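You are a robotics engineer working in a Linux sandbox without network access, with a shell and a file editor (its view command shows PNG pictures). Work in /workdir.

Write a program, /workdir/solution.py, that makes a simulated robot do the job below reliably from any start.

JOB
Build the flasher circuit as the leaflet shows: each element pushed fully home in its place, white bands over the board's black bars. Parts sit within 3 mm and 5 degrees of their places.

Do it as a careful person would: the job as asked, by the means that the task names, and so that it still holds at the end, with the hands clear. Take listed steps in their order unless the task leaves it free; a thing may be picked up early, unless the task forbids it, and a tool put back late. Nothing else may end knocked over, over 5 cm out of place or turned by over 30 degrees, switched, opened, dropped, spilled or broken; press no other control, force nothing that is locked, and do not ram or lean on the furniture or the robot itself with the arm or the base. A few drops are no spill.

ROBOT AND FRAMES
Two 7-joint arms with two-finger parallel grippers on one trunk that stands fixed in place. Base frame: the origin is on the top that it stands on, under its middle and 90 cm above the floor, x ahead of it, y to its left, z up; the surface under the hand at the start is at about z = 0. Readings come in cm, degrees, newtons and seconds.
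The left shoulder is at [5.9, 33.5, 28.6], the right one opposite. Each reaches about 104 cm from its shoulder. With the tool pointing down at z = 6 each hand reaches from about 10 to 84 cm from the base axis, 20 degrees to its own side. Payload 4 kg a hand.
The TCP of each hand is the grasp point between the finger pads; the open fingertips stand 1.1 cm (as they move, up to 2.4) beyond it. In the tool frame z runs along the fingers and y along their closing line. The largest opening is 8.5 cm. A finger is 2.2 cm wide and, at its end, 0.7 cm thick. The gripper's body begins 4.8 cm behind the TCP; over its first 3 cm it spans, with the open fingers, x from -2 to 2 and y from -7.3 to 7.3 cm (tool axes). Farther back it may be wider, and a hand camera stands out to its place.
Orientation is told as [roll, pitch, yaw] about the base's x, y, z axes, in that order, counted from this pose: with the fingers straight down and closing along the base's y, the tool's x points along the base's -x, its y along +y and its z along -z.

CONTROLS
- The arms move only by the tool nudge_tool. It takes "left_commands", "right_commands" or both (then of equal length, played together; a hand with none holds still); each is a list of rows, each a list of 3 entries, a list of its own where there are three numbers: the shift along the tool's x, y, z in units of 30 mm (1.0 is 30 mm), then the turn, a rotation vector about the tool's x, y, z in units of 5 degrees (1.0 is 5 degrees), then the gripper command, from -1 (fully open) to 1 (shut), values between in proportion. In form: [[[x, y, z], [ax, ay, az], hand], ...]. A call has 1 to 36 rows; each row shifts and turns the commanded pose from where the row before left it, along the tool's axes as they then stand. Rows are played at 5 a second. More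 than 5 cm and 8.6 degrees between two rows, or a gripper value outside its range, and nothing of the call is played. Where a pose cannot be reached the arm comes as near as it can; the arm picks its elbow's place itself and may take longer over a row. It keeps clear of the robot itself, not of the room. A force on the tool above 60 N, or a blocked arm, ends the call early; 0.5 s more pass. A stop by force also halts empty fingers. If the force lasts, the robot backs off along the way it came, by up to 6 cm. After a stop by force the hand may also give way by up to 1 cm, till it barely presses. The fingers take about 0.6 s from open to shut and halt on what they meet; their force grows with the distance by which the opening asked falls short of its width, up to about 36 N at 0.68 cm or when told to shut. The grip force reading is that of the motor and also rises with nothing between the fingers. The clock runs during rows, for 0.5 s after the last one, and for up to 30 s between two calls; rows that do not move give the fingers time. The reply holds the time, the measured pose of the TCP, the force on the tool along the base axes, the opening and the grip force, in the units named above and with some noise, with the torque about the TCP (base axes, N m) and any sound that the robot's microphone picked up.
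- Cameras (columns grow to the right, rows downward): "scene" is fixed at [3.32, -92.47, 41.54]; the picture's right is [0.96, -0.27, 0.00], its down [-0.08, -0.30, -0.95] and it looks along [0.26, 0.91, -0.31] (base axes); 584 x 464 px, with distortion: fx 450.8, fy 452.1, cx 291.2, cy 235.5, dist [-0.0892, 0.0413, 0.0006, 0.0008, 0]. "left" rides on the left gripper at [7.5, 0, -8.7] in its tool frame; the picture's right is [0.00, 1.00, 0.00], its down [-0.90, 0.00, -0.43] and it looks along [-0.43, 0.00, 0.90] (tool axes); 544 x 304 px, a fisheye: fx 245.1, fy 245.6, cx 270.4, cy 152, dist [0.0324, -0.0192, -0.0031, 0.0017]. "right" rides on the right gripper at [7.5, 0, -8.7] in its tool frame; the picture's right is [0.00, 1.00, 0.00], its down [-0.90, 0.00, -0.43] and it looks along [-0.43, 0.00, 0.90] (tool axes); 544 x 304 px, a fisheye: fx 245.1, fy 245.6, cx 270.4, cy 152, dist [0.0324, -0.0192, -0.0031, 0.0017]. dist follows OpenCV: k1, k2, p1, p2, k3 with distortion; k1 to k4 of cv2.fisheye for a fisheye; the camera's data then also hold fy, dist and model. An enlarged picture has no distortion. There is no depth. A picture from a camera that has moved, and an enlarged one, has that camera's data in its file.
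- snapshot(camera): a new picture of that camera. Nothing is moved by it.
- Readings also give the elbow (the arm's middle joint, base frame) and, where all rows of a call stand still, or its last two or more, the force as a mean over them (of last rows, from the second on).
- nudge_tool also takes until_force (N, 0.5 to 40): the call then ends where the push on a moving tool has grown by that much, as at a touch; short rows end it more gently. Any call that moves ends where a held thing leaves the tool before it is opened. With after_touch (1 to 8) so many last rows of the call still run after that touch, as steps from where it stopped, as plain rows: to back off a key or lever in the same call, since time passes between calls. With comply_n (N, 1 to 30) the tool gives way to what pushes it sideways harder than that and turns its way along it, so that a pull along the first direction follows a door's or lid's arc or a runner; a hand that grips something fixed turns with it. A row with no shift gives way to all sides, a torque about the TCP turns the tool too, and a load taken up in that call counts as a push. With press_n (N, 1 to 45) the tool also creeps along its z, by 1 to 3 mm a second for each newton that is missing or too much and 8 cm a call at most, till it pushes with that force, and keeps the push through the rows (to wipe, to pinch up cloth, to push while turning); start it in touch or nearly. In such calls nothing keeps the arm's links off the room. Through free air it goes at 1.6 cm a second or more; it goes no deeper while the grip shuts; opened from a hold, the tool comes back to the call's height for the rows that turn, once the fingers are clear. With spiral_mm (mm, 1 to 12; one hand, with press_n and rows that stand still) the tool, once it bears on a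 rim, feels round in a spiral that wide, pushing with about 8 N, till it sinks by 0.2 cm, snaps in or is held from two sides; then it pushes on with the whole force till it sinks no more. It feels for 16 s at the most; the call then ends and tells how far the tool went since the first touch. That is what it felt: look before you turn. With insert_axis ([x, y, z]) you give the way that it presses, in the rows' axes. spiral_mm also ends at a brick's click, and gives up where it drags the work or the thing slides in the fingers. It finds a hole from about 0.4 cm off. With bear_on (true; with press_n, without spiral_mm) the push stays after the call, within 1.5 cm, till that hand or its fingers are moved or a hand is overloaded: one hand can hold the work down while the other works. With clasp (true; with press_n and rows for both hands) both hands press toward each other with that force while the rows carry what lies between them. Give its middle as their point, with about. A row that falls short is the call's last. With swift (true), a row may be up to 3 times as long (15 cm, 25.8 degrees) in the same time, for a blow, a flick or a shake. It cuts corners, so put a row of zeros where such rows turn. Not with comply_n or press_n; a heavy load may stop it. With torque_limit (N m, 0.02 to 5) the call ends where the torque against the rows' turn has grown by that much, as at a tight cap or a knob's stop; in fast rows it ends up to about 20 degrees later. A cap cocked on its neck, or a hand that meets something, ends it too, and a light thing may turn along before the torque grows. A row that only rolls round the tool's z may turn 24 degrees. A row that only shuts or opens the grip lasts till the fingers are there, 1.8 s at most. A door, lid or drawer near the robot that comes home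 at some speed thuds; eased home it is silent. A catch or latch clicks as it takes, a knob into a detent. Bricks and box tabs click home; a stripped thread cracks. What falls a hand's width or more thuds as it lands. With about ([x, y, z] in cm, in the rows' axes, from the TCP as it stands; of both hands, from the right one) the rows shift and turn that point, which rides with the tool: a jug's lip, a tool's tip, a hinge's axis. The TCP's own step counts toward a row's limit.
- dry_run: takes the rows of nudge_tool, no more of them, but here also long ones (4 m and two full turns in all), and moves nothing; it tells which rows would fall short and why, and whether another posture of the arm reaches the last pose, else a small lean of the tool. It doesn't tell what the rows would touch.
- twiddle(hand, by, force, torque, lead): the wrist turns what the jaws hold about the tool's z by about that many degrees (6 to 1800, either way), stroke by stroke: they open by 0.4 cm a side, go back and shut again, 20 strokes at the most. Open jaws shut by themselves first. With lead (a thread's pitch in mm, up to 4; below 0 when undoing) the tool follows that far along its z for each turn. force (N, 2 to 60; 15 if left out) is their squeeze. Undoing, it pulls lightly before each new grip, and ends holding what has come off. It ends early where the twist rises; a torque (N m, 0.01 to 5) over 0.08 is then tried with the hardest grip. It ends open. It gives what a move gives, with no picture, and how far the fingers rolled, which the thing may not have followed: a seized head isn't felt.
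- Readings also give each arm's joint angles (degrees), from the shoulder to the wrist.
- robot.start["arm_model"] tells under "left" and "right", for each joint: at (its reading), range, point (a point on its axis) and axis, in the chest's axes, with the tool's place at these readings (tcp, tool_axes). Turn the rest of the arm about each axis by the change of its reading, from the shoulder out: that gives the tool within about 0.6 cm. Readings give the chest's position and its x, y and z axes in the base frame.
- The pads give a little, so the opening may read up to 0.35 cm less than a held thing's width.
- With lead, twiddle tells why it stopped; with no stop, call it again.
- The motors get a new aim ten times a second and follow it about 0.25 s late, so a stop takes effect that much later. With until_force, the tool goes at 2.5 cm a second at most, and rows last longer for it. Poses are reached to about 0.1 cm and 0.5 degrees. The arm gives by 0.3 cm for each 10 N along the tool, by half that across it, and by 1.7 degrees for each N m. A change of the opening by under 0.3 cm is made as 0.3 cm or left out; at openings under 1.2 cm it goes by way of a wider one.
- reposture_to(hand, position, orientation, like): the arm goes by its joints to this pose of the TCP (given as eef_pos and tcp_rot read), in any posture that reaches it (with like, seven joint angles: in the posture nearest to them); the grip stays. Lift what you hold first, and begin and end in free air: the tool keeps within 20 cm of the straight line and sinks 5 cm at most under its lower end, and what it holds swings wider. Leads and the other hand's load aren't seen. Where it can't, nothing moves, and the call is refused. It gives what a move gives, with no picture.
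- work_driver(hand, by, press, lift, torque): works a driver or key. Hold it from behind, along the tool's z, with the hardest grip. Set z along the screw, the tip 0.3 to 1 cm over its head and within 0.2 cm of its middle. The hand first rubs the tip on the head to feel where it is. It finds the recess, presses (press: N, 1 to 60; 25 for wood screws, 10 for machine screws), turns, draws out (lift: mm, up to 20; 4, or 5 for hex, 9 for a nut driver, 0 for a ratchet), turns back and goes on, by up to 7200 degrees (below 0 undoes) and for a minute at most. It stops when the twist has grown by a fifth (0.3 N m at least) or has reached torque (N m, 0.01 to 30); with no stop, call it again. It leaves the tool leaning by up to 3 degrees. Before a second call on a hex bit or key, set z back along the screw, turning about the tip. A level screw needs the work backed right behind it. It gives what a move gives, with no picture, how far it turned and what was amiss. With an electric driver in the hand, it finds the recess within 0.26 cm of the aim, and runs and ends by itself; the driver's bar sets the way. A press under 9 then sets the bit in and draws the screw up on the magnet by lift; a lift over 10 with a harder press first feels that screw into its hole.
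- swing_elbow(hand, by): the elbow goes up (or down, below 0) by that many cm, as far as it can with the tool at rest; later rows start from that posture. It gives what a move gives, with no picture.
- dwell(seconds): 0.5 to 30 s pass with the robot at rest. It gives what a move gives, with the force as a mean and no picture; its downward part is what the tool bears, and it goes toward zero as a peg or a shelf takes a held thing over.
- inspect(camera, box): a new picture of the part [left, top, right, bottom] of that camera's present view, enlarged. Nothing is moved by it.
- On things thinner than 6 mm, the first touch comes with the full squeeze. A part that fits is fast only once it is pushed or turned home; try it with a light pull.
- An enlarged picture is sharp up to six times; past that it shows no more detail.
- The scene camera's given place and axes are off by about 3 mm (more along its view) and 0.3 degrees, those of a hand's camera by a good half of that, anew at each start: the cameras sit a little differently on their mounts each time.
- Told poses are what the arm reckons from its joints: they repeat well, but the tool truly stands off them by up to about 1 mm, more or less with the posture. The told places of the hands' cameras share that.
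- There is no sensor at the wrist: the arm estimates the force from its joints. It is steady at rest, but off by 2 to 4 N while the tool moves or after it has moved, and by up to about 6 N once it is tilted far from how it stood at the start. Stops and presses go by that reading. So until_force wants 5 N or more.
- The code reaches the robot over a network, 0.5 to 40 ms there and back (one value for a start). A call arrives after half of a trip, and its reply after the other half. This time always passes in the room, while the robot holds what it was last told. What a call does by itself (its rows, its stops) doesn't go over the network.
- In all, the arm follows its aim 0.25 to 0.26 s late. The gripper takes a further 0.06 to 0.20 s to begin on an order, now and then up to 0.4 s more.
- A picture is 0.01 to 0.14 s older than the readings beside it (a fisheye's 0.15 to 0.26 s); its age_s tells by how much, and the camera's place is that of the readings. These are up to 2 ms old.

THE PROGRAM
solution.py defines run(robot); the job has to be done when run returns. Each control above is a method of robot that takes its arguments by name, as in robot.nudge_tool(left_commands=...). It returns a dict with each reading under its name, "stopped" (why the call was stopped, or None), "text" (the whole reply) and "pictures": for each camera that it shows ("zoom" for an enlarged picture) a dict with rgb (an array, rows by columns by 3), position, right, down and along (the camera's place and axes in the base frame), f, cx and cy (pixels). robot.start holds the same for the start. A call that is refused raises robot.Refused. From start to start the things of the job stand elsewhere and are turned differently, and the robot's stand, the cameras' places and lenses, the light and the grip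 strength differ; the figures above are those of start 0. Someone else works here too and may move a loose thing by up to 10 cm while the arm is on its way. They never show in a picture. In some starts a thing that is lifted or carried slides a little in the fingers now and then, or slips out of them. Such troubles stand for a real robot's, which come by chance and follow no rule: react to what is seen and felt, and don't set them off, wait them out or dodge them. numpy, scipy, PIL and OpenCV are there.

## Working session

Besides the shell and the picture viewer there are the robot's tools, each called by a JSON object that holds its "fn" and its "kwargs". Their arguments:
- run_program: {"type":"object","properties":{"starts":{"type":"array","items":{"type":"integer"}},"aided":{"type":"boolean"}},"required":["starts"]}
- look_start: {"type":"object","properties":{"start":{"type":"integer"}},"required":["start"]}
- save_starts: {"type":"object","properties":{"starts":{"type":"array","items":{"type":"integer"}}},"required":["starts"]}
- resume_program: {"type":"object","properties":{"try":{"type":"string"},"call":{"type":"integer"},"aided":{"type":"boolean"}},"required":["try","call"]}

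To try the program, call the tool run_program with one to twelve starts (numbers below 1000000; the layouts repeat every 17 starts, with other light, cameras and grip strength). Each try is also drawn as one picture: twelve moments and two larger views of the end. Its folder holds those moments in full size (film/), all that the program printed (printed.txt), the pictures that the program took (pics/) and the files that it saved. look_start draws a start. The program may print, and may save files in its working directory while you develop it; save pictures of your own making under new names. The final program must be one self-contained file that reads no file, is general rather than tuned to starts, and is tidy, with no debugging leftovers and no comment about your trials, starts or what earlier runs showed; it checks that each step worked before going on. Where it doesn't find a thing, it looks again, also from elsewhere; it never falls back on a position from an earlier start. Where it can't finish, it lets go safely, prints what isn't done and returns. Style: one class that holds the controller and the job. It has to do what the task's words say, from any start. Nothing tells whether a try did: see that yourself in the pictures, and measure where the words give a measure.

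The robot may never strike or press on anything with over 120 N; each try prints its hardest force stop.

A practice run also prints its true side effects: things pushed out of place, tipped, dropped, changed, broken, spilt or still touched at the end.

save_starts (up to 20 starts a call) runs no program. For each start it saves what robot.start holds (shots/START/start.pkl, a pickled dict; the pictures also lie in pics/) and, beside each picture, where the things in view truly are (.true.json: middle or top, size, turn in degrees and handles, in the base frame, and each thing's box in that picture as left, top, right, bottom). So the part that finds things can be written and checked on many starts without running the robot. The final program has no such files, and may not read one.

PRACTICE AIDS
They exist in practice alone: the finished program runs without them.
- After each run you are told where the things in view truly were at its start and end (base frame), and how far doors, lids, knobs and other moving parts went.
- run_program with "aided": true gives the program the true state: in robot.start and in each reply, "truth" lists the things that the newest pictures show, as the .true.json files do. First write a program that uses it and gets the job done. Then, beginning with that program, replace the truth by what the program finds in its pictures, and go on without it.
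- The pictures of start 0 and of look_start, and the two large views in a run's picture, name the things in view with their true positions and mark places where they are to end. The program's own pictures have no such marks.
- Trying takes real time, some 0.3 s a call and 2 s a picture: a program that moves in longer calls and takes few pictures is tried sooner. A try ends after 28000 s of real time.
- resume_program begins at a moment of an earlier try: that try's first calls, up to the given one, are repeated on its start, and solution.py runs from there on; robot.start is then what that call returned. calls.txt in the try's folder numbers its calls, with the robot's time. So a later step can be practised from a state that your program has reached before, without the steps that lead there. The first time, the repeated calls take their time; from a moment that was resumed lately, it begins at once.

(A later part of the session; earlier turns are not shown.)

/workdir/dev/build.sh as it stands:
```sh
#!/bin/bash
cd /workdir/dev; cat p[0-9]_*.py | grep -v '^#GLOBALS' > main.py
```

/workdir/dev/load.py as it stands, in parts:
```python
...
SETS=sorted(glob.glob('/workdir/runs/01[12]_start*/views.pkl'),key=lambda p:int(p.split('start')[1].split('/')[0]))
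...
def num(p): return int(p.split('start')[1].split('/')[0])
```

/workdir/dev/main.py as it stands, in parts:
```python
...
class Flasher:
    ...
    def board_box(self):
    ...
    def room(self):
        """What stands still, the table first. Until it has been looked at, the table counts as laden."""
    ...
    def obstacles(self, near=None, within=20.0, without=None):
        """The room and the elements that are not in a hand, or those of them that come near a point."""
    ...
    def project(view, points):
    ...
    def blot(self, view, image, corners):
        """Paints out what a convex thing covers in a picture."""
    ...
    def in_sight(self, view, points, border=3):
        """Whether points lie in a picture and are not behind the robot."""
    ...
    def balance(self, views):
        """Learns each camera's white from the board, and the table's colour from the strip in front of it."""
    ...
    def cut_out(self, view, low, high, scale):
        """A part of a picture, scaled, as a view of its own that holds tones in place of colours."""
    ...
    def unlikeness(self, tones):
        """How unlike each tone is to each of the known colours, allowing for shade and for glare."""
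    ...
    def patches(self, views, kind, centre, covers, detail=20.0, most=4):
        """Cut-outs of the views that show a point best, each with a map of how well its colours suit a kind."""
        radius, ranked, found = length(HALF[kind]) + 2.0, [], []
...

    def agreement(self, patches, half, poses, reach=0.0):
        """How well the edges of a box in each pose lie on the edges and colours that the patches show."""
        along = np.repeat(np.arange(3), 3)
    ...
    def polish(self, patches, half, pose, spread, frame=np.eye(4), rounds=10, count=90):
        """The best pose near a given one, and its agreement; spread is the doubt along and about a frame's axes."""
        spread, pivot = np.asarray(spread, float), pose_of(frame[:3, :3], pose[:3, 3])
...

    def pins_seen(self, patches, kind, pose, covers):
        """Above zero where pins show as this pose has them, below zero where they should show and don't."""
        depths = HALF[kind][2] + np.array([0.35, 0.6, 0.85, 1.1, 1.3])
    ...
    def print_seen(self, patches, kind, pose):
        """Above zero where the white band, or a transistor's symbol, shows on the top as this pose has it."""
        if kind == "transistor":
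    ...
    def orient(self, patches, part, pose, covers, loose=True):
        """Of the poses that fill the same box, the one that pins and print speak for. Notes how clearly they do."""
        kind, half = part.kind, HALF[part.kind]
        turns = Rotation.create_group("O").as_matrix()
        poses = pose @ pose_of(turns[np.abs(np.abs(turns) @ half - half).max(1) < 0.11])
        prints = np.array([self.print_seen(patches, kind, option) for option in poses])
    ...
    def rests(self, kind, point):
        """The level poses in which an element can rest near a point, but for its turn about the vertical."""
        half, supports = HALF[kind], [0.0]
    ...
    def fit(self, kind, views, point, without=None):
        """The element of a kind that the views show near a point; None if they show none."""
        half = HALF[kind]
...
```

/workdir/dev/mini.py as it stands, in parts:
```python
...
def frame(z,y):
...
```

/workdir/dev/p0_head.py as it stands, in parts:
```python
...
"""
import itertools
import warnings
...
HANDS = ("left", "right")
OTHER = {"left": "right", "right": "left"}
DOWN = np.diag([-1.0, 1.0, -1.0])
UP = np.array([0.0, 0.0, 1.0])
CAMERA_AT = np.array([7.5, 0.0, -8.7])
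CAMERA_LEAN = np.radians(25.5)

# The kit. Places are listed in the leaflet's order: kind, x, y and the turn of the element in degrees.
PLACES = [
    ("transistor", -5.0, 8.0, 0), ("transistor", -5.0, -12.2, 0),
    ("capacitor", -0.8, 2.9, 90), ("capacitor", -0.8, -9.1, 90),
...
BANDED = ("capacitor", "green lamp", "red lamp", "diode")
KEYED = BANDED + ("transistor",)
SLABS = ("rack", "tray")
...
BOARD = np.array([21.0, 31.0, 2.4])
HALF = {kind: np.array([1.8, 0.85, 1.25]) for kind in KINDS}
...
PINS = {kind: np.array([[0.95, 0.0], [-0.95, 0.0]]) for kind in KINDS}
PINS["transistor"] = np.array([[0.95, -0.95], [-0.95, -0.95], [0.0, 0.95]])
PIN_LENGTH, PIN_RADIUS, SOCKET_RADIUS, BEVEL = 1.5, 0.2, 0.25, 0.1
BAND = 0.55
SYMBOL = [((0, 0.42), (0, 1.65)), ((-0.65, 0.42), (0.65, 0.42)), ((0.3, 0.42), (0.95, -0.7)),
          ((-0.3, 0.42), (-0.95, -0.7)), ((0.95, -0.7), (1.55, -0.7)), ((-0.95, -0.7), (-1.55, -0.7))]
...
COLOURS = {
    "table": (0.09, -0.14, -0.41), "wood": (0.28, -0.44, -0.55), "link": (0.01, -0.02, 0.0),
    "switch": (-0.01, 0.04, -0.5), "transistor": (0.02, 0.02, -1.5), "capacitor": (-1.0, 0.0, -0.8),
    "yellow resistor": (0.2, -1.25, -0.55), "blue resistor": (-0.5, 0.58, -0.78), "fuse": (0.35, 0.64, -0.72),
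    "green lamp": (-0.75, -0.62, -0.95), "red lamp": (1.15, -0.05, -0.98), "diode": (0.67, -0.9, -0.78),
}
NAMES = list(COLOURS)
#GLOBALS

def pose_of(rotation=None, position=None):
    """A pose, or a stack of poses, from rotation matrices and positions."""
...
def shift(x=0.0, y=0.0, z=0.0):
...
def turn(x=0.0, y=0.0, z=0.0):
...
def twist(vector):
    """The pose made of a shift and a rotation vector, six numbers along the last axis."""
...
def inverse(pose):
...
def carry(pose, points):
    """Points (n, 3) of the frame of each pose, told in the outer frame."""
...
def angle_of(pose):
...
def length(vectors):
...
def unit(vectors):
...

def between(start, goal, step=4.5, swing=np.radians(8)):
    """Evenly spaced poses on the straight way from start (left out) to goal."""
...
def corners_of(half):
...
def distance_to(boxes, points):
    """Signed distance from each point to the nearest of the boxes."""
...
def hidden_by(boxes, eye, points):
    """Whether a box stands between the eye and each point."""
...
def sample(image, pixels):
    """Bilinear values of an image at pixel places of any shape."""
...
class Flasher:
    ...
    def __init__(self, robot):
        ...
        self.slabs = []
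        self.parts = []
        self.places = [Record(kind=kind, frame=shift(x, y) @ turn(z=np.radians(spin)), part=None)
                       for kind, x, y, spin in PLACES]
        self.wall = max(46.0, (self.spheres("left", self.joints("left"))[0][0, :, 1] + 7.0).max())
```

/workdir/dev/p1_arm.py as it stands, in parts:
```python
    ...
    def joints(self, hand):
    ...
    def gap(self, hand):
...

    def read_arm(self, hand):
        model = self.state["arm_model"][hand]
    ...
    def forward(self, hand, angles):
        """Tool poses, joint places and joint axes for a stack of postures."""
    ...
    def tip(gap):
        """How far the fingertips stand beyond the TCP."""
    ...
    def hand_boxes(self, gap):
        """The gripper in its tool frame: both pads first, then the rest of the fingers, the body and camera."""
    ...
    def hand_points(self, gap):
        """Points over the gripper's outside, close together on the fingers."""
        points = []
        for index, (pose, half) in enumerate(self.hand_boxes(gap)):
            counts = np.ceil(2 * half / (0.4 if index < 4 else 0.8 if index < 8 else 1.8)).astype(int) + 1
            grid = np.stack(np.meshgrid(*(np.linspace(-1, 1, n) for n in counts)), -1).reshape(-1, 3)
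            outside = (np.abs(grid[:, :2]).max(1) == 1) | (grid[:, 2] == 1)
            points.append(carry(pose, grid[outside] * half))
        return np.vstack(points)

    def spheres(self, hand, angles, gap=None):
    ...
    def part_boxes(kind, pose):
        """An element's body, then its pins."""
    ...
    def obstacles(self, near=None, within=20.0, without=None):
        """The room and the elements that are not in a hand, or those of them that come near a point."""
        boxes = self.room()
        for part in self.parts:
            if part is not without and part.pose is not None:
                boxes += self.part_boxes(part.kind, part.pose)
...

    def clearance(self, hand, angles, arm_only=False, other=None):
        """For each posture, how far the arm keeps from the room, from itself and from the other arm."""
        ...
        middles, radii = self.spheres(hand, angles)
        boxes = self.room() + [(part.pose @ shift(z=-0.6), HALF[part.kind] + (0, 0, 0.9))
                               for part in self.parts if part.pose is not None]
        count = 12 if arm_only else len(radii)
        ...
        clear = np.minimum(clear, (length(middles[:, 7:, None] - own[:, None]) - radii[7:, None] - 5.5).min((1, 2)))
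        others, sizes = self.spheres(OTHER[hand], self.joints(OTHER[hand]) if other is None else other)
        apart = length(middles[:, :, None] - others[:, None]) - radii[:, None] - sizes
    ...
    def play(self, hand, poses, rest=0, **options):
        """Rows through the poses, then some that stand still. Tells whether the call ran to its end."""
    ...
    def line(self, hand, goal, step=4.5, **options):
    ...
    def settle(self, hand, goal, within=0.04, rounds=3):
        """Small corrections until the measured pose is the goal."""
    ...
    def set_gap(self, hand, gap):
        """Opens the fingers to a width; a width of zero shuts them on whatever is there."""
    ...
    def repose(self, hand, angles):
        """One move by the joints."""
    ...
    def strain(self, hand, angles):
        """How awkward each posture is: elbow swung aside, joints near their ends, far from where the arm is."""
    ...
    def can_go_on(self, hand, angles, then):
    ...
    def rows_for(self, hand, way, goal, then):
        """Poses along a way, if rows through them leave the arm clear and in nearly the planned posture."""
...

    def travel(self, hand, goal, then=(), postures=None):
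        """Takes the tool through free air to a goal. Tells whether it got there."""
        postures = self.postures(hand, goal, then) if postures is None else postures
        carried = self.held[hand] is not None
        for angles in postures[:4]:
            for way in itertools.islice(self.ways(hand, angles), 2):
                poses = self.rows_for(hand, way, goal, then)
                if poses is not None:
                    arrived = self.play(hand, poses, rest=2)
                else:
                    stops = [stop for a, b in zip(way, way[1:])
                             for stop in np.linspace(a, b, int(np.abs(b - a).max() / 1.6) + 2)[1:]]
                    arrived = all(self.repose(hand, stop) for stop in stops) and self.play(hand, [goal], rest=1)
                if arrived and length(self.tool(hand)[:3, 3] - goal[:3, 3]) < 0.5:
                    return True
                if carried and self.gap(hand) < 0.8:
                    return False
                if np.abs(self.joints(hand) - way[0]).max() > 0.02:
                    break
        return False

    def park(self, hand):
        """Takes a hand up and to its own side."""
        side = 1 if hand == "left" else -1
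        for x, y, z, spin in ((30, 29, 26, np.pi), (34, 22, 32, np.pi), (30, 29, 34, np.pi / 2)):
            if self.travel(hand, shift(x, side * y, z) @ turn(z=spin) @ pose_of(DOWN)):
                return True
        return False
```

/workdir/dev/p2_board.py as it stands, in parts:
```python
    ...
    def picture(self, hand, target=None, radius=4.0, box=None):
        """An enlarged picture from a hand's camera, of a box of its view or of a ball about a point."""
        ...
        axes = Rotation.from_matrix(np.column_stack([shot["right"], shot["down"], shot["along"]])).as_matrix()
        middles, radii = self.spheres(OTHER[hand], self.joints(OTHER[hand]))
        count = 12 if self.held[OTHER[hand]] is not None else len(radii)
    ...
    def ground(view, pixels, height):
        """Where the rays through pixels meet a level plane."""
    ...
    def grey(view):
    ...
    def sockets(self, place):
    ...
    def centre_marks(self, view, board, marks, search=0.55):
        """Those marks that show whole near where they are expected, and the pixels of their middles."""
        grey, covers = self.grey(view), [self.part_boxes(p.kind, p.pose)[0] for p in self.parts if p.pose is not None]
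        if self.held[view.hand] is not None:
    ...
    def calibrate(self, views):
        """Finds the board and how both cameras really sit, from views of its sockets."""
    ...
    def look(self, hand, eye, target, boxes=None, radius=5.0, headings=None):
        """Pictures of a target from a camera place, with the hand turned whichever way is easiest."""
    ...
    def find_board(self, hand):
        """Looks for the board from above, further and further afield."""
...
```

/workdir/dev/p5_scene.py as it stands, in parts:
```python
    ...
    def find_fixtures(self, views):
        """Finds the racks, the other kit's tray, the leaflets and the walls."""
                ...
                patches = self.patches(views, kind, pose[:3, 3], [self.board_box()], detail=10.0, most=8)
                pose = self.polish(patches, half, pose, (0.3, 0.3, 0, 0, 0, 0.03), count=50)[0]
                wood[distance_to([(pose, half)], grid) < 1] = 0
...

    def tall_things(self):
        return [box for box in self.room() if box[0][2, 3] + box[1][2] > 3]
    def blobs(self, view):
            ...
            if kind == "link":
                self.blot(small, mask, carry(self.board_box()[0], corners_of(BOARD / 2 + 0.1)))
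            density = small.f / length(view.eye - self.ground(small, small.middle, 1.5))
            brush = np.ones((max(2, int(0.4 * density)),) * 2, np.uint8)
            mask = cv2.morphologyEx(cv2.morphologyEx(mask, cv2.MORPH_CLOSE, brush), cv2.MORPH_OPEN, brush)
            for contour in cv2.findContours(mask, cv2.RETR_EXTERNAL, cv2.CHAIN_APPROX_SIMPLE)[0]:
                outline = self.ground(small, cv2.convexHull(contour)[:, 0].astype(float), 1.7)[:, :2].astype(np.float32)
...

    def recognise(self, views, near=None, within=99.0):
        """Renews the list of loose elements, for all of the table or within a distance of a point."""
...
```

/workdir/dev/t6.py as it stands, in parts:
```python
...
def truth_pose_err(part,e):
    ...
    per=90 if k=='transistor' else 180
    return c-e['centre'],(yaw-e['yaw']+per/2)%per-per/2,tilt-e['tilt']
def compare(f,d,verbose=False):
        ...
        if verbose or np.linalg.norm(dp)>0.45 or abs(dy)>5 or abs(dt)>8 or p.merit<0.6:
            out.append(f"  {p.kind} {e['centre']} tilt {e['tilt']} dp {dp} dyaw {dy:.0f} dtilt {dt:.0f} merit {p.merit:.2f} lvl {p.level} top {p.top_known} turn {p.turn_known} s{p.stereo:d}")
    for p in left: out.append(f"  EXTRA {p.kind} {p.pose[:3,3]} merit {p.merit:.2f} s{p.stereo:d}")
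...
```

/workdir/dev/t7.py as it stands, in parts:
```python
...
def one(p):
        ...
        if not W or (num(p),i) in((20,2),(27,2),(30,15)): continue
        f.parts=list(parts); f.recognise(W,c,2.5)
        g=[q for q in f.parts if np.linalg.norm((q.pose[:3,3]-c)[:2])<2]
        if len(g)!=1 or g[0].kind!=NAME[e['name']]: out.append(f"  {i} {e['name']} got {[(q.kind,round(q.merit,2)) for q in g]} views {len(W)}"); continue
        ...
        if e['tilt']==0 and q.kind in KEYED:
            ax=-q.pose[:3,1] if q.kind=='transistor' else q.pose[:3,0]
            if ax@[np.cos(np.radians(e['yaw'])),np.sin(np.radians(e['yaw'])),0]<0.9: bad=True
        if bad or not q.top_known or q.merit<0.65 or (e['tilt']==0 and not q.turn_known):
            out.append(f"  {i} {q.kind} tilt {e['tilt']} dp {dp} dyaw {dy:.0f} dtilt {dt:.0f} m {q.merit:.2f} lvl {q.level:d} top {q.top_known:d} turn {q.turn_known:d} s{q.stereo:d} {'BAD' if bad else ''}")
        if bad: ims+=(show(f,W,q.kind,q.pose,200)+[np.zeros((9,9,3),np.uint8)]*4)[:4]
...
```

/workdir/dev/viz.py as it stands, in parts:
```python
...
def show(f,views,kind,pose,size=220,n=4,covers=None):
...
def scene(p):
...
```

View /workdir/pics/a.png

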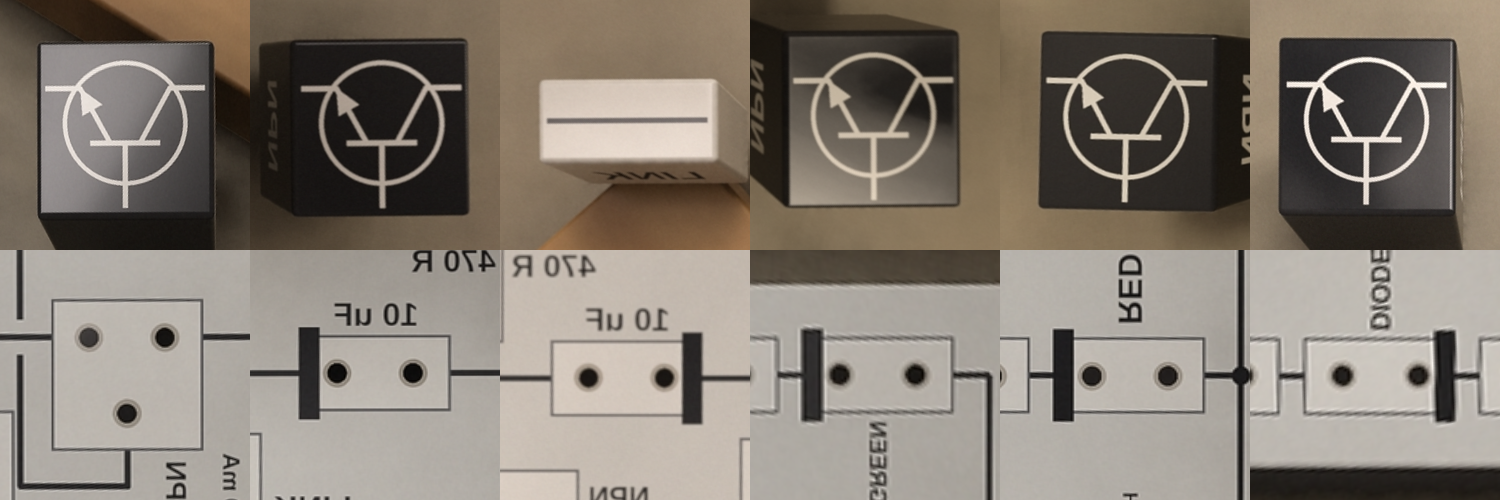

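```bash
cd /workdir/dev; cp -r ../dev /tmp/dev_backup1 2>/dev/null
python3 - <<'E'
s=open('p0_head.py').read()
s=s.replace('BAND = 0.55\n','BAND, BAR, RING = 0.55, 1.65, 1.22\n')
s=s.replace('CAMERA_AT = ','CUBE_TURNS = Rotation.create_group("O").as_matrix().round()\nCAMERA_AT = ')
s=s.replace('''        self.parts = []
        self.places''','''        self.parts = []
        self.misses = []
        self.outlines = {}
        self.places''')
open('p0_head.py','w').write(s)
E
cat > p4_fit.py <<'E'

    # ---- fitting boxes to pictures ----

    def patches(self, views, kind, centre, covers, detail=20.0, most=4):
        """Cut-outs of the views that show a point best, each with a map of how well its colours suit a kind."""
        radius, ranked, found = length(HALF[kind]) + 2.0, [], []
        probes = centre + corners_of(HALF[kind] if kind in SLABS else np.full(3, 0.7))
        for view in views:
            shown = (self.in_sight(view, probes) & ~hidden_by(covers, view.eye, probes)).mean()
            if shown > 0.2:
                ranked.append([shown ** 2 / length(view.eye - centre), view])
        while ranked and len(found) < most:
            view = ranked.pop(int(np.argmax([entry[0] for entry in ranked])))[1]
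            for entry in ranked:
                entry[0] *= min(1.0, 0.3 + 2 * length(unit(entry[1].eye - centre) - unit(view.eye - centre)))
            density = view.f / max((centre - view.eye) @ view.pose[:3, 2], 5.0)
            low, high = (np.clip(self.project(view, centre) + side * radius * density, 0, view.rgb.shape[0])
                         for side in (-1, 1))
            patch = self.cut_out(view, low, high, min(1.0, detail / density))
            density = min(density, detail)
            unlike = self.unlikeness(patch.tones)
            own = NAMES.index("wood" if kind in SLABS else kind)
            likeness = 0.5 + 0.5 * np.tanh((np.delete(unlike, own, -1).min(-1) - unlike[..., own]) / 1.5)
            patch.image = np.dstack([patch.tones * (1.5, 1.5, 1), likeness]).astype(np.float32)
            brush = np.ones((int(0.12 * density) * 2 + 3,) * 2, np.uint8)
            patch.lines = np.tanh(cv2.morphologyEx(patch.image[..., 2].copy(), cv2.MORPH_TOPHAT, brush) / 0.3)
            for pose, half in covers:
                inner, eye = carry(inverse(pose), np.array([centre, view.eye]))
                face = np.argmax(np.abs(inner) - half)
                if eye[face] * np.sign(inner[face]) < half[face]:
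                    self.blot(patch, patch.free, carry(pose, corners_of(half)))
            patch.free[[0, -1]] = patch.free[:, [0, -1]] = 0
            patch.grain = max(0.04, 1.3 / density)
            found.append(patch)
        return found

    def agreement(self, patches, kind, poses, reach=0.0):
        """How well the edges of a box in each pose lie on the edges and colours that the patches show."""
        half, along = HALF[kind], np.repeat(np.arange(3), 3)
        first, second = (along + 1) % 3, (along + 2) % 3
        signs = np.zeros((9, 3))
        signs[range(9), first], signs[range(9), second] = np.tile([[1, 1, -1], [1, -1, 1]], 3)
        axes, core = np.eye(3)[along], half - BEVEL
        steps = axes[:, None] * (core[along, None] * np.linspace(-0.85, 0.85, 6))[..., None]
        widths = np.array([1.0, 0.35, 0.65, 0.65, 0.35, 1.0])
        total, weights = np.zeros((2, len(poses)))
        for patch in patches:
            eye = carry(inverse(poses), patch.eye[None])
            facing = np.abs(eye[:, 0]) > core
            faces = sum(facing[:, axis] * (signs[range(9), axis] > 0) * 1 for axis in (first, second))
            middles = signs * np.sign(eye) * core
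            across = np.cross(axes, unit(middles - eye))
            weight = length(across) * half[along]
            across = unit(across) * np.sign((across * middles).sum(-1, keepdims=True))
            offsets = np.outer(np.maximum(reach * widths, patch.grain), (-1, 1)) + BEVEL * (faces == 1)[..., None, None]
            points = (middles[:, :, None] + steps)[..., None, :] + offsets[..., None] * across[:, :, None, None]
            pixels = self.project(patch, carry(poses, points.reshape(len(poses), -1, 3)))
            seen = sample(patch.image, pixels).reshape(len(poses), 9, 6, 2, 4)
            shown = sample(patch.free, pixels).reshape(len(poses), 9, 6, 2).min(-1) * weight[..., None]
            change = seen[..., 0, :] - seen[..., 1, :]
            contrast = length(change[..., :3])
            contrast = contrast ** 2 / (contrast ** 2 + 0.02)
            outline = shown * (faces == 1)[..., None]
            total += (outline * (contrast + change[..., 3])).sum((1, 2)) / 2
            total += (shown * (faces == 2)[..., None] * (contrast - 0.25 + np.abs(change[..., 3]))).sum((1, 2)) / 3
            weights += outline.sum((1, 2))
            if kind == "transistor":
                total += outline.sum((1, 2)) * 0.45 * self.ring_seen(patch, poses, eye, reach)
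        return total / (weights + 3 * half.sum() / 4)

    def ring_seen(self, patch, poses, eye, reach):
        """How much of a transistor's white ring shows on the broad face that each pose turns to the eye."""
        angles = np.linspace(0, 2 * np.pi, 16, endpoint=False)
        radii = RING + np.linspace(-0.5, 0.5, 5)[:, None] * reach
        ring = np.stack([radii * np.cos(angles), radii * np.sin(angles), 0 * radii * angles], -1).reshape(-1, 3)
        points = carry(poses, ring + UP * np.sign(eye) * HALF["transistor"])
        seen = sample(patch.lines, self.project(patch, points)).reshape(len(poses), 5, -1).max(1).mean(1)
        return np.maximum(seen - 0.35, 0) / 0.65 * np.clip(3 * np.abs(unit(eye)[:, 0, 2]) - 1, 0, 1)

    def polish(self, patches, kind, pose, spread, frame=np.eye(4), rounds=10, count=90):
        """The best pose near a given one, and its agreement; spread is the doubt along and about a frame's axes."""
        spread, pivot = np.asarray(spread, float), pose_of(frame[:3, :3], pose[:3, 3])
        mean, scatter, rest = np.zeros(6), np.eye(6), inverse(pivot) @ pose
        widest = min(0.45, 1.2 * max(spread[:3].max(), spread[3:].max() * HALF[kind].max()))
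        for reach in np.geomspace(widest, 0.06, rounds):
            steps = mean + self.random.normal(size=(count, 6)) @ np.linalg.cholesky(scatter + 1e-6 * np.eye(6)).T
            merit = self.agreement(patches, kind, pivot @ twist(steps * spread) @ rest, reach)
            best = steps[np.argsort(0.002 * (steps ** 2) @ (spread > 0) - merit)[:count // 7]]
            scatter = 0.3 * scatter + 0.7 * (best - mean).T @ (best - mean) / len(best)
            mean = best.mean(0)
        pose = pivot @ twist(mean * spread) @ rest
        return pose, self.agreement(patches, kind, pose[None], 0.15)[0]

    def pins_seen(self, patches, kind, pose, covers):
        """Above zero where pins show as this pose has them, below zero where they should show and don't."""
        depths = HALF[kind][2] + np.array([0.35, 0.6, 0.85, 1.1, 1.3])
        points = carry(pose, np.array([[x, y, -depth] for x, y in PINS[kind] for depth in depths]))
        total = 0.0
        for patch in patches:
            across = np.cross(pose[:3, 2], unit(points - patch.eye))
            offsets = np.array([-0.42, -0.12, 0, 0.12, 0.42])[:, None, None] * unit(across)
            pixels = self.project(patch, points + offsets)
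            seen = sample(patch.image, pixels)[..., :3]
            ridge = (length(seen[1:4] - (seen[0] + seen[4]) / 2) - 0.6 * length(seen[0] - seen[4])).max(0).clip(0)
            shown = sample(patch.free, pixels).min(0)
            shown *= ~hidden_by(covers + [(pose, HALF[kind] + 0.1)], patch.eye, points)
            total += (shown * length(across) ** 2 * (ridge ** 2 / (ridge ** 2 + 0.012) - 0.35)).mean()
        return total / len(patches)

    def print_seen(self, patches, kind, pose):
        """Above zero where the white band, or a transistor's symbol, shows on the top as this pose has it."""
        if kind == "transistor":
            strokes = np.array(SYMBOL, float)
            bright = np.vstack([np.linspace(start, end, 6)[1:-1] for start, end in strokes])
            aside = np.repeat(unit(strokes[:, 1] - strokes[:, 0]) @ [[0, 1], [-1, 0]], 4, axis=0)
            spots = bright + np.array([-0.24, -0.06, 0, 0.06, 0.24])[:, None, None] * aside
        elif kind in BANDED:
            band = np.array(list(itertools.product(1.8 - BAND * np.array([0.35, 0.7]), (-0.6, -0.35, 0.35, 0.6))))
            spots = np.stack([band, -band])
        else:
            return 0.0
        points = carry(pose @ shift(z=HALF[kind][2]), np.pad(spots, ((0, 0), (0, 0), (0, 1))))
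        total = weights = 0.0
        for patch in patches:
            pixels = self.project(patch, points)
            tones = sample(patch.tones, pixels)
            if kind == "transistor":
                lead = (tones[1:4, :, 2].max(0) - tones[[0, 4], :, 2].mean(0)) / 0.4
            else:
                lead = (length(tones[1, :, :2]) - length(tones[0, :, :2])) / 0.35
            weight = sample(patch.free, pixels).min(0) * max(unit(patch.eye - points[0, 0]) @ pose[:3, 2] - 0.25, 0)
            total, weights = total + (weight * np.tanh(lead)).mean(), weights + weight.mean()
        return total / (weights + 0.1)

    @staticmethod
    def twins(kind):
        """The turns that take an element's body into itself."""
        return pose_of(CUBE_TURNS[np.abs(np.abs(CUBE_TURNS) @ HALF[kind] - HALF[kind]).max(1) < 0.11])

    def orient(self, patches, part, pose, covers):
        """Of the poses that fill the same box, the one that pins and print speak for.

        The element keeps how sure its top and its turn are, and what was sure before counts for the given pose.
        """
        kind, half, twins = part.kind, HALF[part.kind], self.twins(part.kind)
        poses = pose @ twins
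        prints = np.array([self.print_seen(patches, kind, option) for option in poses])
        merit = np.array([self.pins_seen(patches, kind, option, covers) for option in poses]) + 0.4 * prints
        merit += min(part.top_sure, 0.3) * (twins[:, 2, 2] > 0.5)
        prints += min(part.turn_sure, 0.6) * (angle_of(twins) < 0.1)
        if part.in_hand is None:
            tips = carry(poses, np.c_[PINS[kind], np.full(len(PINS[kind]), -half[2] - PIN_LENGTH)])
            sunk = np.where(poses[:, 2, 2] > 0.95, tips[..., 2].min(1), distance_to(self.room(), tips).min(1))
            afloat = distance_to(self.room(), pose[None, :3, 3])[0] > half[2] + 0.7
            merit += np.minimum(sunk + 0.4, 0) - (0.1 + 0.3 * afloat) * (poses[:, 2, 2] < -0.8)
        same_top = poses[:, :3, 2] @ poses[merit.argmax(), :3, 2] > 0.5
        best, rival = np.argsort(np.where(same_top, angle_of(twins) / 1e3 - prints, 9))[:2]
        part.top_sure = merit.max() - merit[~same_top].max()
        part.turn_sure = prints[best] - prints[rival] if kind in KEYED else 1.0
        return poses[best]

    def rests(self, kind, point):
        """The level poses in which an element can rest near a point, but for its turn about the vertical."""
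        half, supports = HALF[kind], [0.0]
        for pose, size in self.slabs + [self.board_box()]:
            if (np.abs(carry(inverse(pose), point[None])[0, :2]) < size[:2] + 1.5).all():
                supports.append(pose[2, 3] + size[2])
        ways = [(turn(x=np.pi / 2), half[1]), (turn(), half[2])]
        ways += [(turn(), half[2] + PIN_LENGTH) if kind == "transistor" else (turn(y=np.pi / 2), half[0])]
        return [shift(point[0], point[1], support + height) @ way for support in supports for way, height in ways]

    def levelled(self, kind, pose):
        """The level resting pose that is nearly this one, if there is one."""
        axis = np.abs(pose[2, :3]).argmax()
        upward = pose[:3, axis] * np.sign(pose[2, axis])
        heights = np.array([rest[2, 3] for rest in self.rests(kind, pose[:3, 3])
                            if abs(np.abs(rest[2, :3]) @ HALF[kind] - HALF[kind][axis]) < 0.11])
        height = heights[np.abs(heights - pose[2, 3]).argmin()]
        if upward[2] < np.cos(np.radians(11)) or abs(height - pose[2, 3]) > 0.5:
            return None
        return aligned(pose_of(pose[:3, :3], np.r_[pose[:2, 3], height]), upward, UP)

    def fit(self, kind, views, point, known=None):
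        """The element of a kind that the views show near a point; None if they show none."""
        covers = [box for box in self.obstacles(point, 25, known)[1:] if distance_to([box], point) > 0.3]
        patches = self.patches(views, kind, point, covers)
        if not patches:
            return None
        wide = 0.55 * HALF[kind][1]
        count = 5j if kind == "transistor" else 3j
        grid = np.mgrid[-wide:wide:count, -wide:wide:count, 0:1, 0:1, 0:1, 0:np.pi:np.pi / 12].reshape(6, -1).T
        rays, seeds = np.array([unit(point - patch.eye) for patch in patches]), []
        for rest in self.rests(kind, point):
            pivot = shift(*point + (rays / rays[:, 2:]).mean(0) * (rest[2, 3] + 0.5 - point[2]) - 0.5 * UP)
            poses = pivot @ twist(grid) @ pose_of(rest[:3, :3])
            merit = self.agreement(patches, kind, poses, 0.45)
            seeds.append((merit.max(), poses[merit.argmax()]))
        seeds = [pose for _, pose in sorted(seeds, key=lambda seed: -seed[0])[:2]]
        seeds += [known.pose] if known is not None and known.level else []
        pose, merit = best_of(self.polish(patches, kind, seed, (0.3, 0.3, 0, 0, 0, 0.15), rounds=7, count=50)
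                              for seed in seeds)
        part = Record(kind=kind, in_hand=None, level=True, seated=False, merit=merit, top_sure=0.0, turn_sure=0.0)
        part.stereo = max(length(rays - rays[0])) > 0.2
        if part.stereo and 0.25 < merit < (1.2 if kind == "transistor" else 0.88):
            free, gain = self.fit_freely(patches, kind, [pose] + seeds[:2] + [known.pose] * (known is not None))
            level = self.levelled(kind, free)
            if gain > merit + 0.05 and level is not None:
                pose, part.merit = best_of([(pose, merit), self.polish(patches, kind, level, (0.1, 0.1, 0, 0, 0, 0.05))])
            elif gain > merit + 0.05 and self.propped(kind, free, covers):
                pose, part.merit, part.level = free, gain, False
        part.pose = self.orient(patches, part, pose, covers)
        return part

    def fit_freely(self, patches, kind, seeds):
        """The best pose, tilted or not, near some seeds."""
        free, merit = self.polish(patches, kind, seeds[0], (0.2, 0.2, 0.3, 0.15, 0.15, 0.1), rounds=7, count=60)
        if merit > (1.1 if kind == "transistor" else 0.8):
            return free, merit
        tilts = turn(*0.6 * np.array([[1, -1, 0, 0], [0, 0, 1, -1], [0, 0, 0, 0]]))
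        starts = [pose_of(tilt[:3, :3] @ seed[:3, :3], seed[:3, 3]) for seed in seeds[1:3] for tilt in tilts]
        rough, _ = best_of(self.polish(patches, kind, start, (0.3, 0.3, 0.4, 0.25, 0.25, 0.2), rounds=5, count=50)
                           for start in starts + seeds[3:])
        return best_of([(free, merit), self.polish(patches, kind, rough, (0.15,) * 3 + (0.1,) * 3)])

    @staticmethod
    def propped(kind, pose, covers):
        """Whether something stands near enough to hold an element in a tilted pose, pins either way."""
        outside = np.mgrid[-1:1:5j, -1:1:5j, -1:1:5j].reshape(3, -1).T * HALF[kind]
        tips = [[x, y, side * (HALF[kind][2] + PIN_LENGTH)] for x, y in PINS[kind] for side in (-1, 1)]
        return distance_to(covers, carry(pose, np.vstack([outside, tips]))).min() < 0.4
E
python3 - <<'E'
s=open('p0_head.py').read()
s=s.replace('''def between(''','''def aligned(pose, direction, goal):
    """The pose turned about its own middle by the least that takes a direction to a goal."""
    axis = np.cross(direction, goal)
    spin = unit(axis) * np.arctan2(length(axis), direction @ goal)
    return pose_of(turn(*spin)[:3, :3] @ pose[:3, :3], pose[:3, 3])


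def best_of(options):
    """Of pairs of a thing and its merit, the one with the highest merit."""
    return max(options, key=lambda option: option[1])


def between(''')
open('p0_head.py','w').write(s)
s=open('p5_scene.py').read()
s=s.replace('self.polish(patches, half, pose, (0.3, 0.3, 0, 0, 0, 0.03), count=50)','self.polish(patches, kind, pose, (0.3, 0.3, 0, 0, 0, 0.03), count=50)')
open('p5_scene.py','w').write(s)
for n in ('t6.py','t7.py'):
    s=open(n).read()
    s=s.replace('{p.top_known}','{p.top_sure:.2f}').replace('{p.turn_known}','{p.turn_sure:.2f}').replace('{q.top_known:d}','{q.top_sure:.2f}').replace('{q.turn_known:d}','{q.turn_sure:.2f}').replace('not q.top_known','(q.top_sure<0.15 and e["tilt"]>0)').replace('not q.turn_known','q.turn_sure<0.3')
    s=s.replace('''        f.parts=list(parts); f.recognise(W,c,2.5)
        g=[q for q in f.parts if np.linalg.norm((q.pose[:3,3]-c)[:2])<2]''','''        k=min(parts,key=lambda q:np.linalg.norm(q.pose[:3,3]-c)); g=[q for q in [f.fit(k.kind,W,k.pose[:3,3],k)] if q]''')
    s=s.replace("    return c-e['centre'],(yaw","    if k=='transistor' and e['tilt']>45: yaw=e['yaw']\n    return c-e['centre'],(yaw")
    open(n,'w').write(s)
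E
./build.sh; export OMP_NUM_THREADS=1; time python3 t6.py; time python3 t7.py
```

```text
17 cpu 1.9 med [0.13 0.58 0.94]
20 cpu 2.1 med [0.18 0.47 0.93]
  4 yellow resistor tilt 90 dp [ 0.02  0.3  -0.05] dyaw -1 dtilt -0 m 0.94 lvl 1 top 0.55 turn 1.00 s1 BAD
21 cpu 2.4 med [0.12 0.54 0.91]
24 cpu 2.1 med [0.15 0.36 0.92]
25 cpu 2.2 med [0.16 0.42 0.86]
26 cpu 1.9 med [0.13 0.65 0.91]
27 cpu 1.7 med [0.15 0.38 0.92]
28 cpu 2.0 med [0.11 0.35 0.95]
29 cpu 1.9 med [0.14 0.29 0.93]
30 cpu 1.9 med [0.14 0.36 0.93]
31 cpu 2.0 med [0.17 0.45 0.93]
  11 link tilt 40 dp [-0.    1.3   0.78] dyaw -1 dtilt 70 m 0.83 lvl 0 top 0.02 turn 1.00 s1 BAD
32 cpu 2.3 med [0.13 0.36 0.91]
  6 blue resistor tilt 90 dp [-0.03 -0.32 -0.05] dyaw -0 dtilt 0 m 0.99 lvl 1 top 0.78 turn 1.00 s1 BAD
  15 switch tilt 90 dp [ 0.05 -0.33 -0.05] dyaw -0 dtilt 0 m 0.79 lvl 1 top 0.72 turn 1.00 s1 BADmultiprocessing.pool.RemoteTraceback: 
"""
Traceback (most recent call last):
  File "/workdir/dev/t6.py", line 28, in one
    f.recognise(S); E,out=compare(f,d)
    ~~~~~~~~~~~^^^
  File "/workdir/dev/main.py", line 1127, in recognise
    part = self.fit(str(kinds[group][0]), views, np.median(points[group], 0))
  File "/workdir/dev/main.py", line 1006, in fit
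    free, gain = self.fit_freely(patches, kind, [pose] + seeds[:2] + [known.pose] * (known is not None))
                                                                      ^^^^^^^^^^
AttributeError: 'NoneType' object has no attribute 'pose'
"""

The above exception was the direct cause of the following exception:

Traceback (most recent call last):
  File "/workdir/dev/t6.py", line 34, in <module>
    for r in Pool(2).map(one,S): print(r)
             ~~~~~~~~~~~^^^^^^^
AttributeError: 'NoneType' object has no attribute 'pose'

real	0m9.114s
user	0m15.715s
sys	0m1.237s

real	0m13.719s
user	0m24.231s
sys	0m1.186s
```

```bash
cd /workdir/dev; python3 - <<'E'
s=open('p4_fit.py').read()
s=s.replace("""        seeds += [known.pose] if known is not None and known.level else []
        pose, merit = best_of(self.polish(patches, kind, seed, (0.3, 0.3, 0, 0, 0, 0.15), rounds=7, count=50)
                              for seed in seeds)
""","""        before = [] if known is None else [known.pose]
        pose, merit = best_of(self.polish(patches, kind, seed, (0.3, 0.3, 0, 0, 0, 0.15), rounds=7, count=50)
                              for seed in seeds + (before if before and known.level else []))
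""").replace("[pose] + seeds[:2] + [known.pose] * (known is not None))","[pose] + seeds + before)")
open('p4_fit.py','w').write(s)
E
./build.sh; export OMP_NUM_THREADS=1; time python3 t6.py; time python3 t7.py
```

```text
17 cpu 2.3 7.4 med [0.18 0.53 0.87]
20 cpu 1.9 7.8 med [0.14 0.87 0.88]
  MISSING plug-in switch [45.3, 14.0, 2.5] tilt 0
  EXTRA link [45.3  14.17  3.57] merit 0.65 s1
21 cpu 2.2 5.9 med [0.16 0.53 0.93]
24 cpu 2.0 6.7 med [0.09 0.42 0.9 ]
25 cpu 2.0 6.7 med [0.13 0.57 0.87]
26 cpu 2.1 5.0 med [0.13 0.3  0.92]
  red lamp [56.7, 25.3, 0.9] tilt 90 dp [0.05 0.05 0.85] dyaw 0 dtilt 90 merit 0.96 lvl True top 0.83 turn 0.00 s1
27 cpu 2.1 7.8 med [0.18 1.03 0.83]
28 cpu 2.0 6.0 med [0.1  0.73 0.92]
  transistor [45.5, -17.3, 2.5] tilt 0 dp [ 0.02 -0.05 -0.5 ] dyaw 0 dtilt 0 merit 1.22 lvl True top 0.30 turn 0.49 s1
29 cpu 2.2 6.5 med [0.13 0.3  0.96]
30 cpu 2.1 7.1 med [0.13 0.6  0.9 ]
31 cpu 2.2 6.7 med [0.14 0.75 0.86]
32 cpu 1.9 7.0 med [0.14 0.35 0.9 ]
17 cpu 2.0 med [0.13 0.39 0.94]
20 cpu 2.2 med [0.19 0.38 0.94]
  4 yellow resistor tilt 90 dp [ 0.02  0.31 -0.05] dyaw -1 dtilt 0 m 0.94 lvl 1 top 0.56 turn 1.00 s1 BAD
  15 plug-in switch got [('link', np.float64(0.69))] views 2
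21 cpu 2.3 med [0.12 0.61 0.91]
24 cpu 2.0 med [0.15 0.39 0.92]
25 cpu 2.3 med [0.18 0.33 0.87]
  12 link tilt 90 dp [-0.22  0.11 -0.05] dyaw 1 dtilt -11 m 0.93 lvl 0 top 0.68 turn 1.00 s1 BAD
26 cpu 1.9 med [0.13 0.68 0.91]
27 cpu 2.0 med [0.15 0.29 0.92]
28 cpu 1.9 med [0.11 0.36 0.94]
29 cpu 1.9 med [0.13 0.37 0.92]
30 cpu 1.9 med [0.14 0.41 0.94]
31 cpu 2.2 med [0.17 0.36 0.93]
  11 link tilt 40 dp [-0.    0.06  0.  ] dyaw 1 dtilt -9 m 0.92 lvl 0 top 0.02 turn 1.00 s1 BAD
32 cpu 2.2 med [0.13 0.32 0.91]
  6 blue resistor tilt 90 dp [-0.03 -0.31 -0.05] dyaw 0 dtilt 0 m 0.99 lvl 1 top 0.74 turn 1.00 s1 BAD
  15 switch tilt 90 dp [ 0.04 -0.33 -0.05] dyaw -0 dtilt 0 m 0.79 lvl 1 top 0.74 turn 1.00 s1 BAD
real	0m58.292s
user	1m47.225s
sys	0m1.032s

real	0m14.015s
user	0m24.840s
sys	0m0.827s
```

```bash
cd /workdir/dev; python3 - <<'E'
s=open('p0_head.py').read()
s=s.replace('''DOWN = np.diag''','''SIDE = {"left": 1, "right": -1}
DOWN = np.diag''')
s=s.replace('''PIN_LENGTH, PIN_RADIUS, SOCKET_RADIUS, BEVEL = 1.5, 0.2, 0.25, 0.1''','''PIN_LENGTH, PIN_RADIUS, SOCKET_RADIUS, SOCKET_RIM, BEVEL = 1.5, 0.2, 0.25, 0.1, 0.1''')
s=s.replace('''CAMERA_LEAN = np.radians(25.5)
''','''CAMERA_LEAN = np.radians(25.5)
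WIDE_BOXES = ([95, 0, 275, 180], [265, 0, 445, 180])
HOVER = 8.0
TOUCH, PUSH = 8.0, 38.0
''')
s=s.replace('''        self.places = [Record(kind=kind, frame=shift(x, y) @ turn(z=np.radians(spin)), part=None)
''','''        self.places = [Record(kind=kind, frame=shift(x, y) @ turn(z=np.radians(spin)), part=None, done=False)
''')
open('p0_head.py','w').write(s)

s=open('p1_arm.py').read()
s=s.replace('''        points = []
        for index, (pose, half) in enumerate(self.hand_boxes(gap)):
            counts = np.ceil(2 * half / (0.4 if index < 4 else 0.8 if index < 8 else 1.8)).astype(int) + 1
            grid = np.stack(np.meshgrid(*(np.linspace(-1, 1, n) for n in counts)), -1).reshape(-1, 3)
            outside = (np.abs(grid[:, :2]).max(1) == 1) | (grid[:, 2] == 1)
            points.append(carry(pose, grid[outside] * half))
        return np.vstack(points)
''','''        gap = round(gap, 1)
        if gap not in self.outlines:
            points = []
            for index, (pose, half) in enumerate(self.hand_boxes(gap)):
                counts = np.ceil(2 * half / (0.4 if index < 4 else 0.8 if index < 8 else 1.8)).astype(int) + 1
                grid = np.stack(np.meshgrid(*(np.linspace(-1, 1, n) for n in counts)), -1).reshape(-1, 3)
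                outside = (np.abs(grid[:, :2]).max(1) == 1) | (grid[:, 2] == 1)
                points.append(carry(pose, grid[outside] * half))
            self.outlines[gap] = np.vstack(points)
        return self.outlines[gap]

    def hand_clearance(self, tool, gap, boxes, fingers_only=False):
        """How far the gripper keeps from some boxes."""
        points = self.hand_points(gap)
        return distance_to(boxes, carry(tool, points[points[:, 2] > -2.0] if fingers_only else points)).min()
''')
a=s.index('    def travel(')
s=s[:a]+'''    def travel(self, hand, goal, then=(), postures=None):
        """Takes the tool through free air to a goal. Tells whether it got there."""
        postures = self.postures(hand, goal, then) if postures is None else postures
        for angles in postures[:4]:
            for way in itertools.islice(self.ways(hand, angles), 2):
                poses = self.rows_for(hand, way, goal, then)
                if poses is not None:
                    arrived = self.play(hand, poses, rest=2)
                else:
                    stops = [stop for a, b in zip(way, way[1:])
                             for stop in np.linspace(a, b, int(np.abs(b - a).max() / 1.6) + 2)[1:]]
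                    arrived = all(self.repose(hand, stop) for stop in stops) and self.play(hand, [goal], rest=2)
                if self.held[hand] is not None and not self.holding(hand):
                    return False
                if arrived and length(self.tool(hand)[:3, 3] - goal[:3, 3]) < 0.5:
                    return True
                if self.state["stopped"]:
                    self.back_off(hand, way[0])
                    return False
                if np.abs(self.joints(hand) - way[0]).max() > 0.02:
                    break
        return False

    def back_off(self, hand, start):
        """After meeting something, goes a little way back toward the posture that the move began in."""
        way = start - self.joints(hand)
        steps = self.joints(hand) + np.linspace(0, min(1.0, 0.3 / (np.abs(way).max() + 1e-6)), 5)[1:, None] * way
        self.play(hand, self.forward(hand, steps)[0])

    def park(self, hand):
        """Takes a hand up and to its own side, unless it is there already."""
        goals = [shift(x, SIDE[hand] * y, z) @ turn(z=spin) @ pose_of(DOWN)
                 for x, y, z, spin in ((30, 29, 26, np.pi), (34, 22, 32, np.pi), (30, 29, 34, np.pi / 2))]
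        if any(length(self.tool(hand)[:3, 3] - goal[:3, 3]) < 1 for goal in goals):
            return True
        if any(self.travel(hand, goal) for goal in goals):
            return True
        self.line(hand, shift(z=8) @ self.aim[hand], step=1.0, until_force=2 * TOUCH)
        return any(self.travel(hand, goal) for goal in goals)
'''
s=s.replace('''    def read_arm(''','''    def holding(self, hand):
        """Whether the fingers are still as far apart as the element in them is wide."""
        return self.held[hand] is not None and -0.55 < self.gap(hand) - self.held[hand].width < 0.3

    def read_arm(''')
open('p1_arm.py','w').write(s)

s=open('p5_scene.py').read()
a=s.index('    def recognise(')
s=s[:a]+'''    def identify(self, kind, views, point, known=None):
        """The element that the views show near a point, of a given kind or of one that is easily taken for it."""
        found = [self.fit(kind, views, point, known)]
        if found[0] is not None and found[0].merit < 0.85:
            rivals = [rival for family in LOOK_ALIKE if kind in family for rival in family if rival != kind]
            found += [self.fit(rival, views, point, known) for rival in rivals]
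        found = [(part, part.merit + 0.03 * (part.kind == kind)) for part in found if part is not None]
        part = best_of(found)[0] if found else None
        return part if part is not None and part.merit > 0.5 else None

    def recognise(self, views, near=None, within=99.0):
        """Renews the list of loose elements, for all of the table or within a distance of a point."""
        def concerned(point):
            return near is None or length((point - near)[:2]) < within

        def renewed(part):
            point = part.pose[None, :3, 3]
            return not part.seated and concerned(point[0]) and any(self.in_sight(view, point, 30)[0] for view in views)

        self.parts = [part for part in self.parts if not renewed(part)]
        blobs = [blob for view in views for blob in self.blobs(view) if concerned(blob.point)]
        points, kinds = np.reshape([blob.point for blob in blobs], (-1, 3)), np.array([blob.kind for blob in blobs])
        together = (length(points[:, None] - points) < 1.7) & (kinds[:, None] == kinds)
        open_ones = (distance_to(self.bodies(), points) > 0.4) & (distance_to(self.tall_things(), points) > 0.3)
        found = []
        while open_ones.any():
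            group = together[((together & open_ones).sum(1) * open_ones).argmax()] & open_ones
            open_ones &= ~group
            part = self.identify(str(kinds[group][0]), views, np.median(points[group], 0))
            if part is not None and distance_to(self.tall_things(), part.pose[None, :3, 3])[0] > 0.6:
                found.append(part)
                if part.merit > 0.7:
                    open_ones &= distance_to([(part.pose, HALF[part.kind])], points) > 0.5
        for part in sorted(found, key=lambda part: -part.merit):
            if distance_to(self.bodies(), part.pose[None, :3, 3])[0] > 0.4:
                self.parts.append(part)

    # ---- looking round ----

    def spot(self, ahead, left, height=0.0):
        """A point told by the board's axes and its height over the table."""
        return carry(self.board, np.array([[ahead, left, height - BOARD[2]]]))[0]

    def heading(self):
        return np.arctan2(self.board[1, 0], self.board[0, 0])

    def scan(self, hand, height=42.0):
        """Pictures of all of the table on a hand's side."""
        views, side = [], SIDE[hand]
        for ahead, aside in ((-14, 4), (-10, 28), (14, 28), (14, 4)):
            eye = self.spot(ahead, side * aside, height)
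            eye[1] = min(eye[1], self.wall - 11)
            for reach in (-12, 10):
                target = self.spot(ahead + reach, side * aside + 4 * (side * aside > 10))
                views += self.look(hand, eye, target, WIDE_BOXES, headings=self.heading() + np.array([0, np.pi]))
        self.park(hand)
        return views

    def read_bars(self, views):
        """Turns the frame of each banded element's place so that its x points to the black bar."""
        bar = np.array(list(itertools.product((BAR - 0.1, BAR + 0.1), (-0.6, -0.4, 0.4, 0.6), (0,))))
        for place in self.places:
            points = carry(self.board @ place.frame, np.vstack([bar, -bar]))
            seen = [sample(self.grey(view), self.project(view, points)).reshape(2, -1).mean(1)
                    for view in views if self.in_sight(view, points).all()]
            if place.kind in BANDED and np.median([np.log(ahead / behind) for ahead, behind in seen] or [0]) > 0:
                place.frame = place.frame @ turn(z=np.pi)

    def survey(self):
        """Finds the board, calibrates the cameras on it, and finds everything on the table."""
        for hand in HANDS[::-1]:
            self.park(OTHER[hand])
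            views = [self.find_board(hand)]
            if views[0] is not None:
                break
        else:
            return False
        for hand in HANDS[::-1]:
            self.park(OTHER[hand])
            for quarter, (ahead, aside) in enumerate(((-2, 3), (0, 2), (2, 3))):
                views += self.look(hand, self.spot(ahead, SIDE[hand] * aside, 22), self.spot(0, SIDE[hand] * 3, BOARD[2]),
                                   radius=9, headings=[self.heading() + np.pi - quarter * np.pi / 2])
            views += self.scan(hand)
        self.calibrate(views)
        self.balance(views)
        self.read_bars(views)
        self.find_fixtures(views)
        self.recognise(views)
        return True

    def look_round(self, point, height, radius, count=3):
        """Pictures of a point from several sides, by the hand that is nearer to it or else by the other."""
        views = []
        for hand in sorted(HANDS, key=lambda hand: -SIDE[hand] * point[1]):
            self.park(OTHER[hand])
            for angle in self.random.uniform(0, 2 * np.pi) + np.arange(5) * 2.4:
                eye = np.r_[point[:2], 0] + height * np.array([0.3 * np.cos(angle), 0.3 * np.sin(angle), 1])
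                eye[:2] = np.clip(eye[:2], (13, -99), (99, self.wall - 8))
                views += self.look(hand, eye, point, radius=radius)
                if len(views) == count:
                    return views
        return views

    def search(self, point, within=14.0):
        """Looks round a point and renews what is known to lie there."""
        point = np.r_[point[:2], 1.0]
        self.recognise(self.look_round(point, 33.0, within + 2), point, within)
'''
s=s.replace('''                self.blot(small, mask, carry(self.board_box()[0], corners_of(BOARD / 2 + 0.1)))
''','''                self.blot(small, mask, carry(self.board_box()[0], corners_of(BOARD / 2 + 0.1)))
            for part in self.parts:
                if part.seated and part.kind == kind:
                    self.blot(small, mask, carry(part.pose, corners_of(HALF[kind] + 0.15)))
''')
s=s.replace('''    def tall_things(self):''','''    def bodies(self):
        return [(part.pose, HALF[part.kind]) for part in self.parts]

    def tall_things(self):''')
open('p5_scene.py','w').write(s)

s=open('p0_head.py').read()
s=s.replace('''NAMES = list(COLOURS)''','''NAMES = list(COLOURS)
LOOK_ALIKE = (("link", "switch"), ("switch", "transistor"))''')
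open('p0_head.py','w').write(s)
# held parts are taken out of self.parts, so every listed part has a pose
s=open('p1_arm.py').read()
s=s.replace("if part is not without and part.pose is not None:","if part is not without:")
s=s.replace('''[(part.pose @ shift(z=-0.6), HALF[part.kind] + (0, 0, 0.9))
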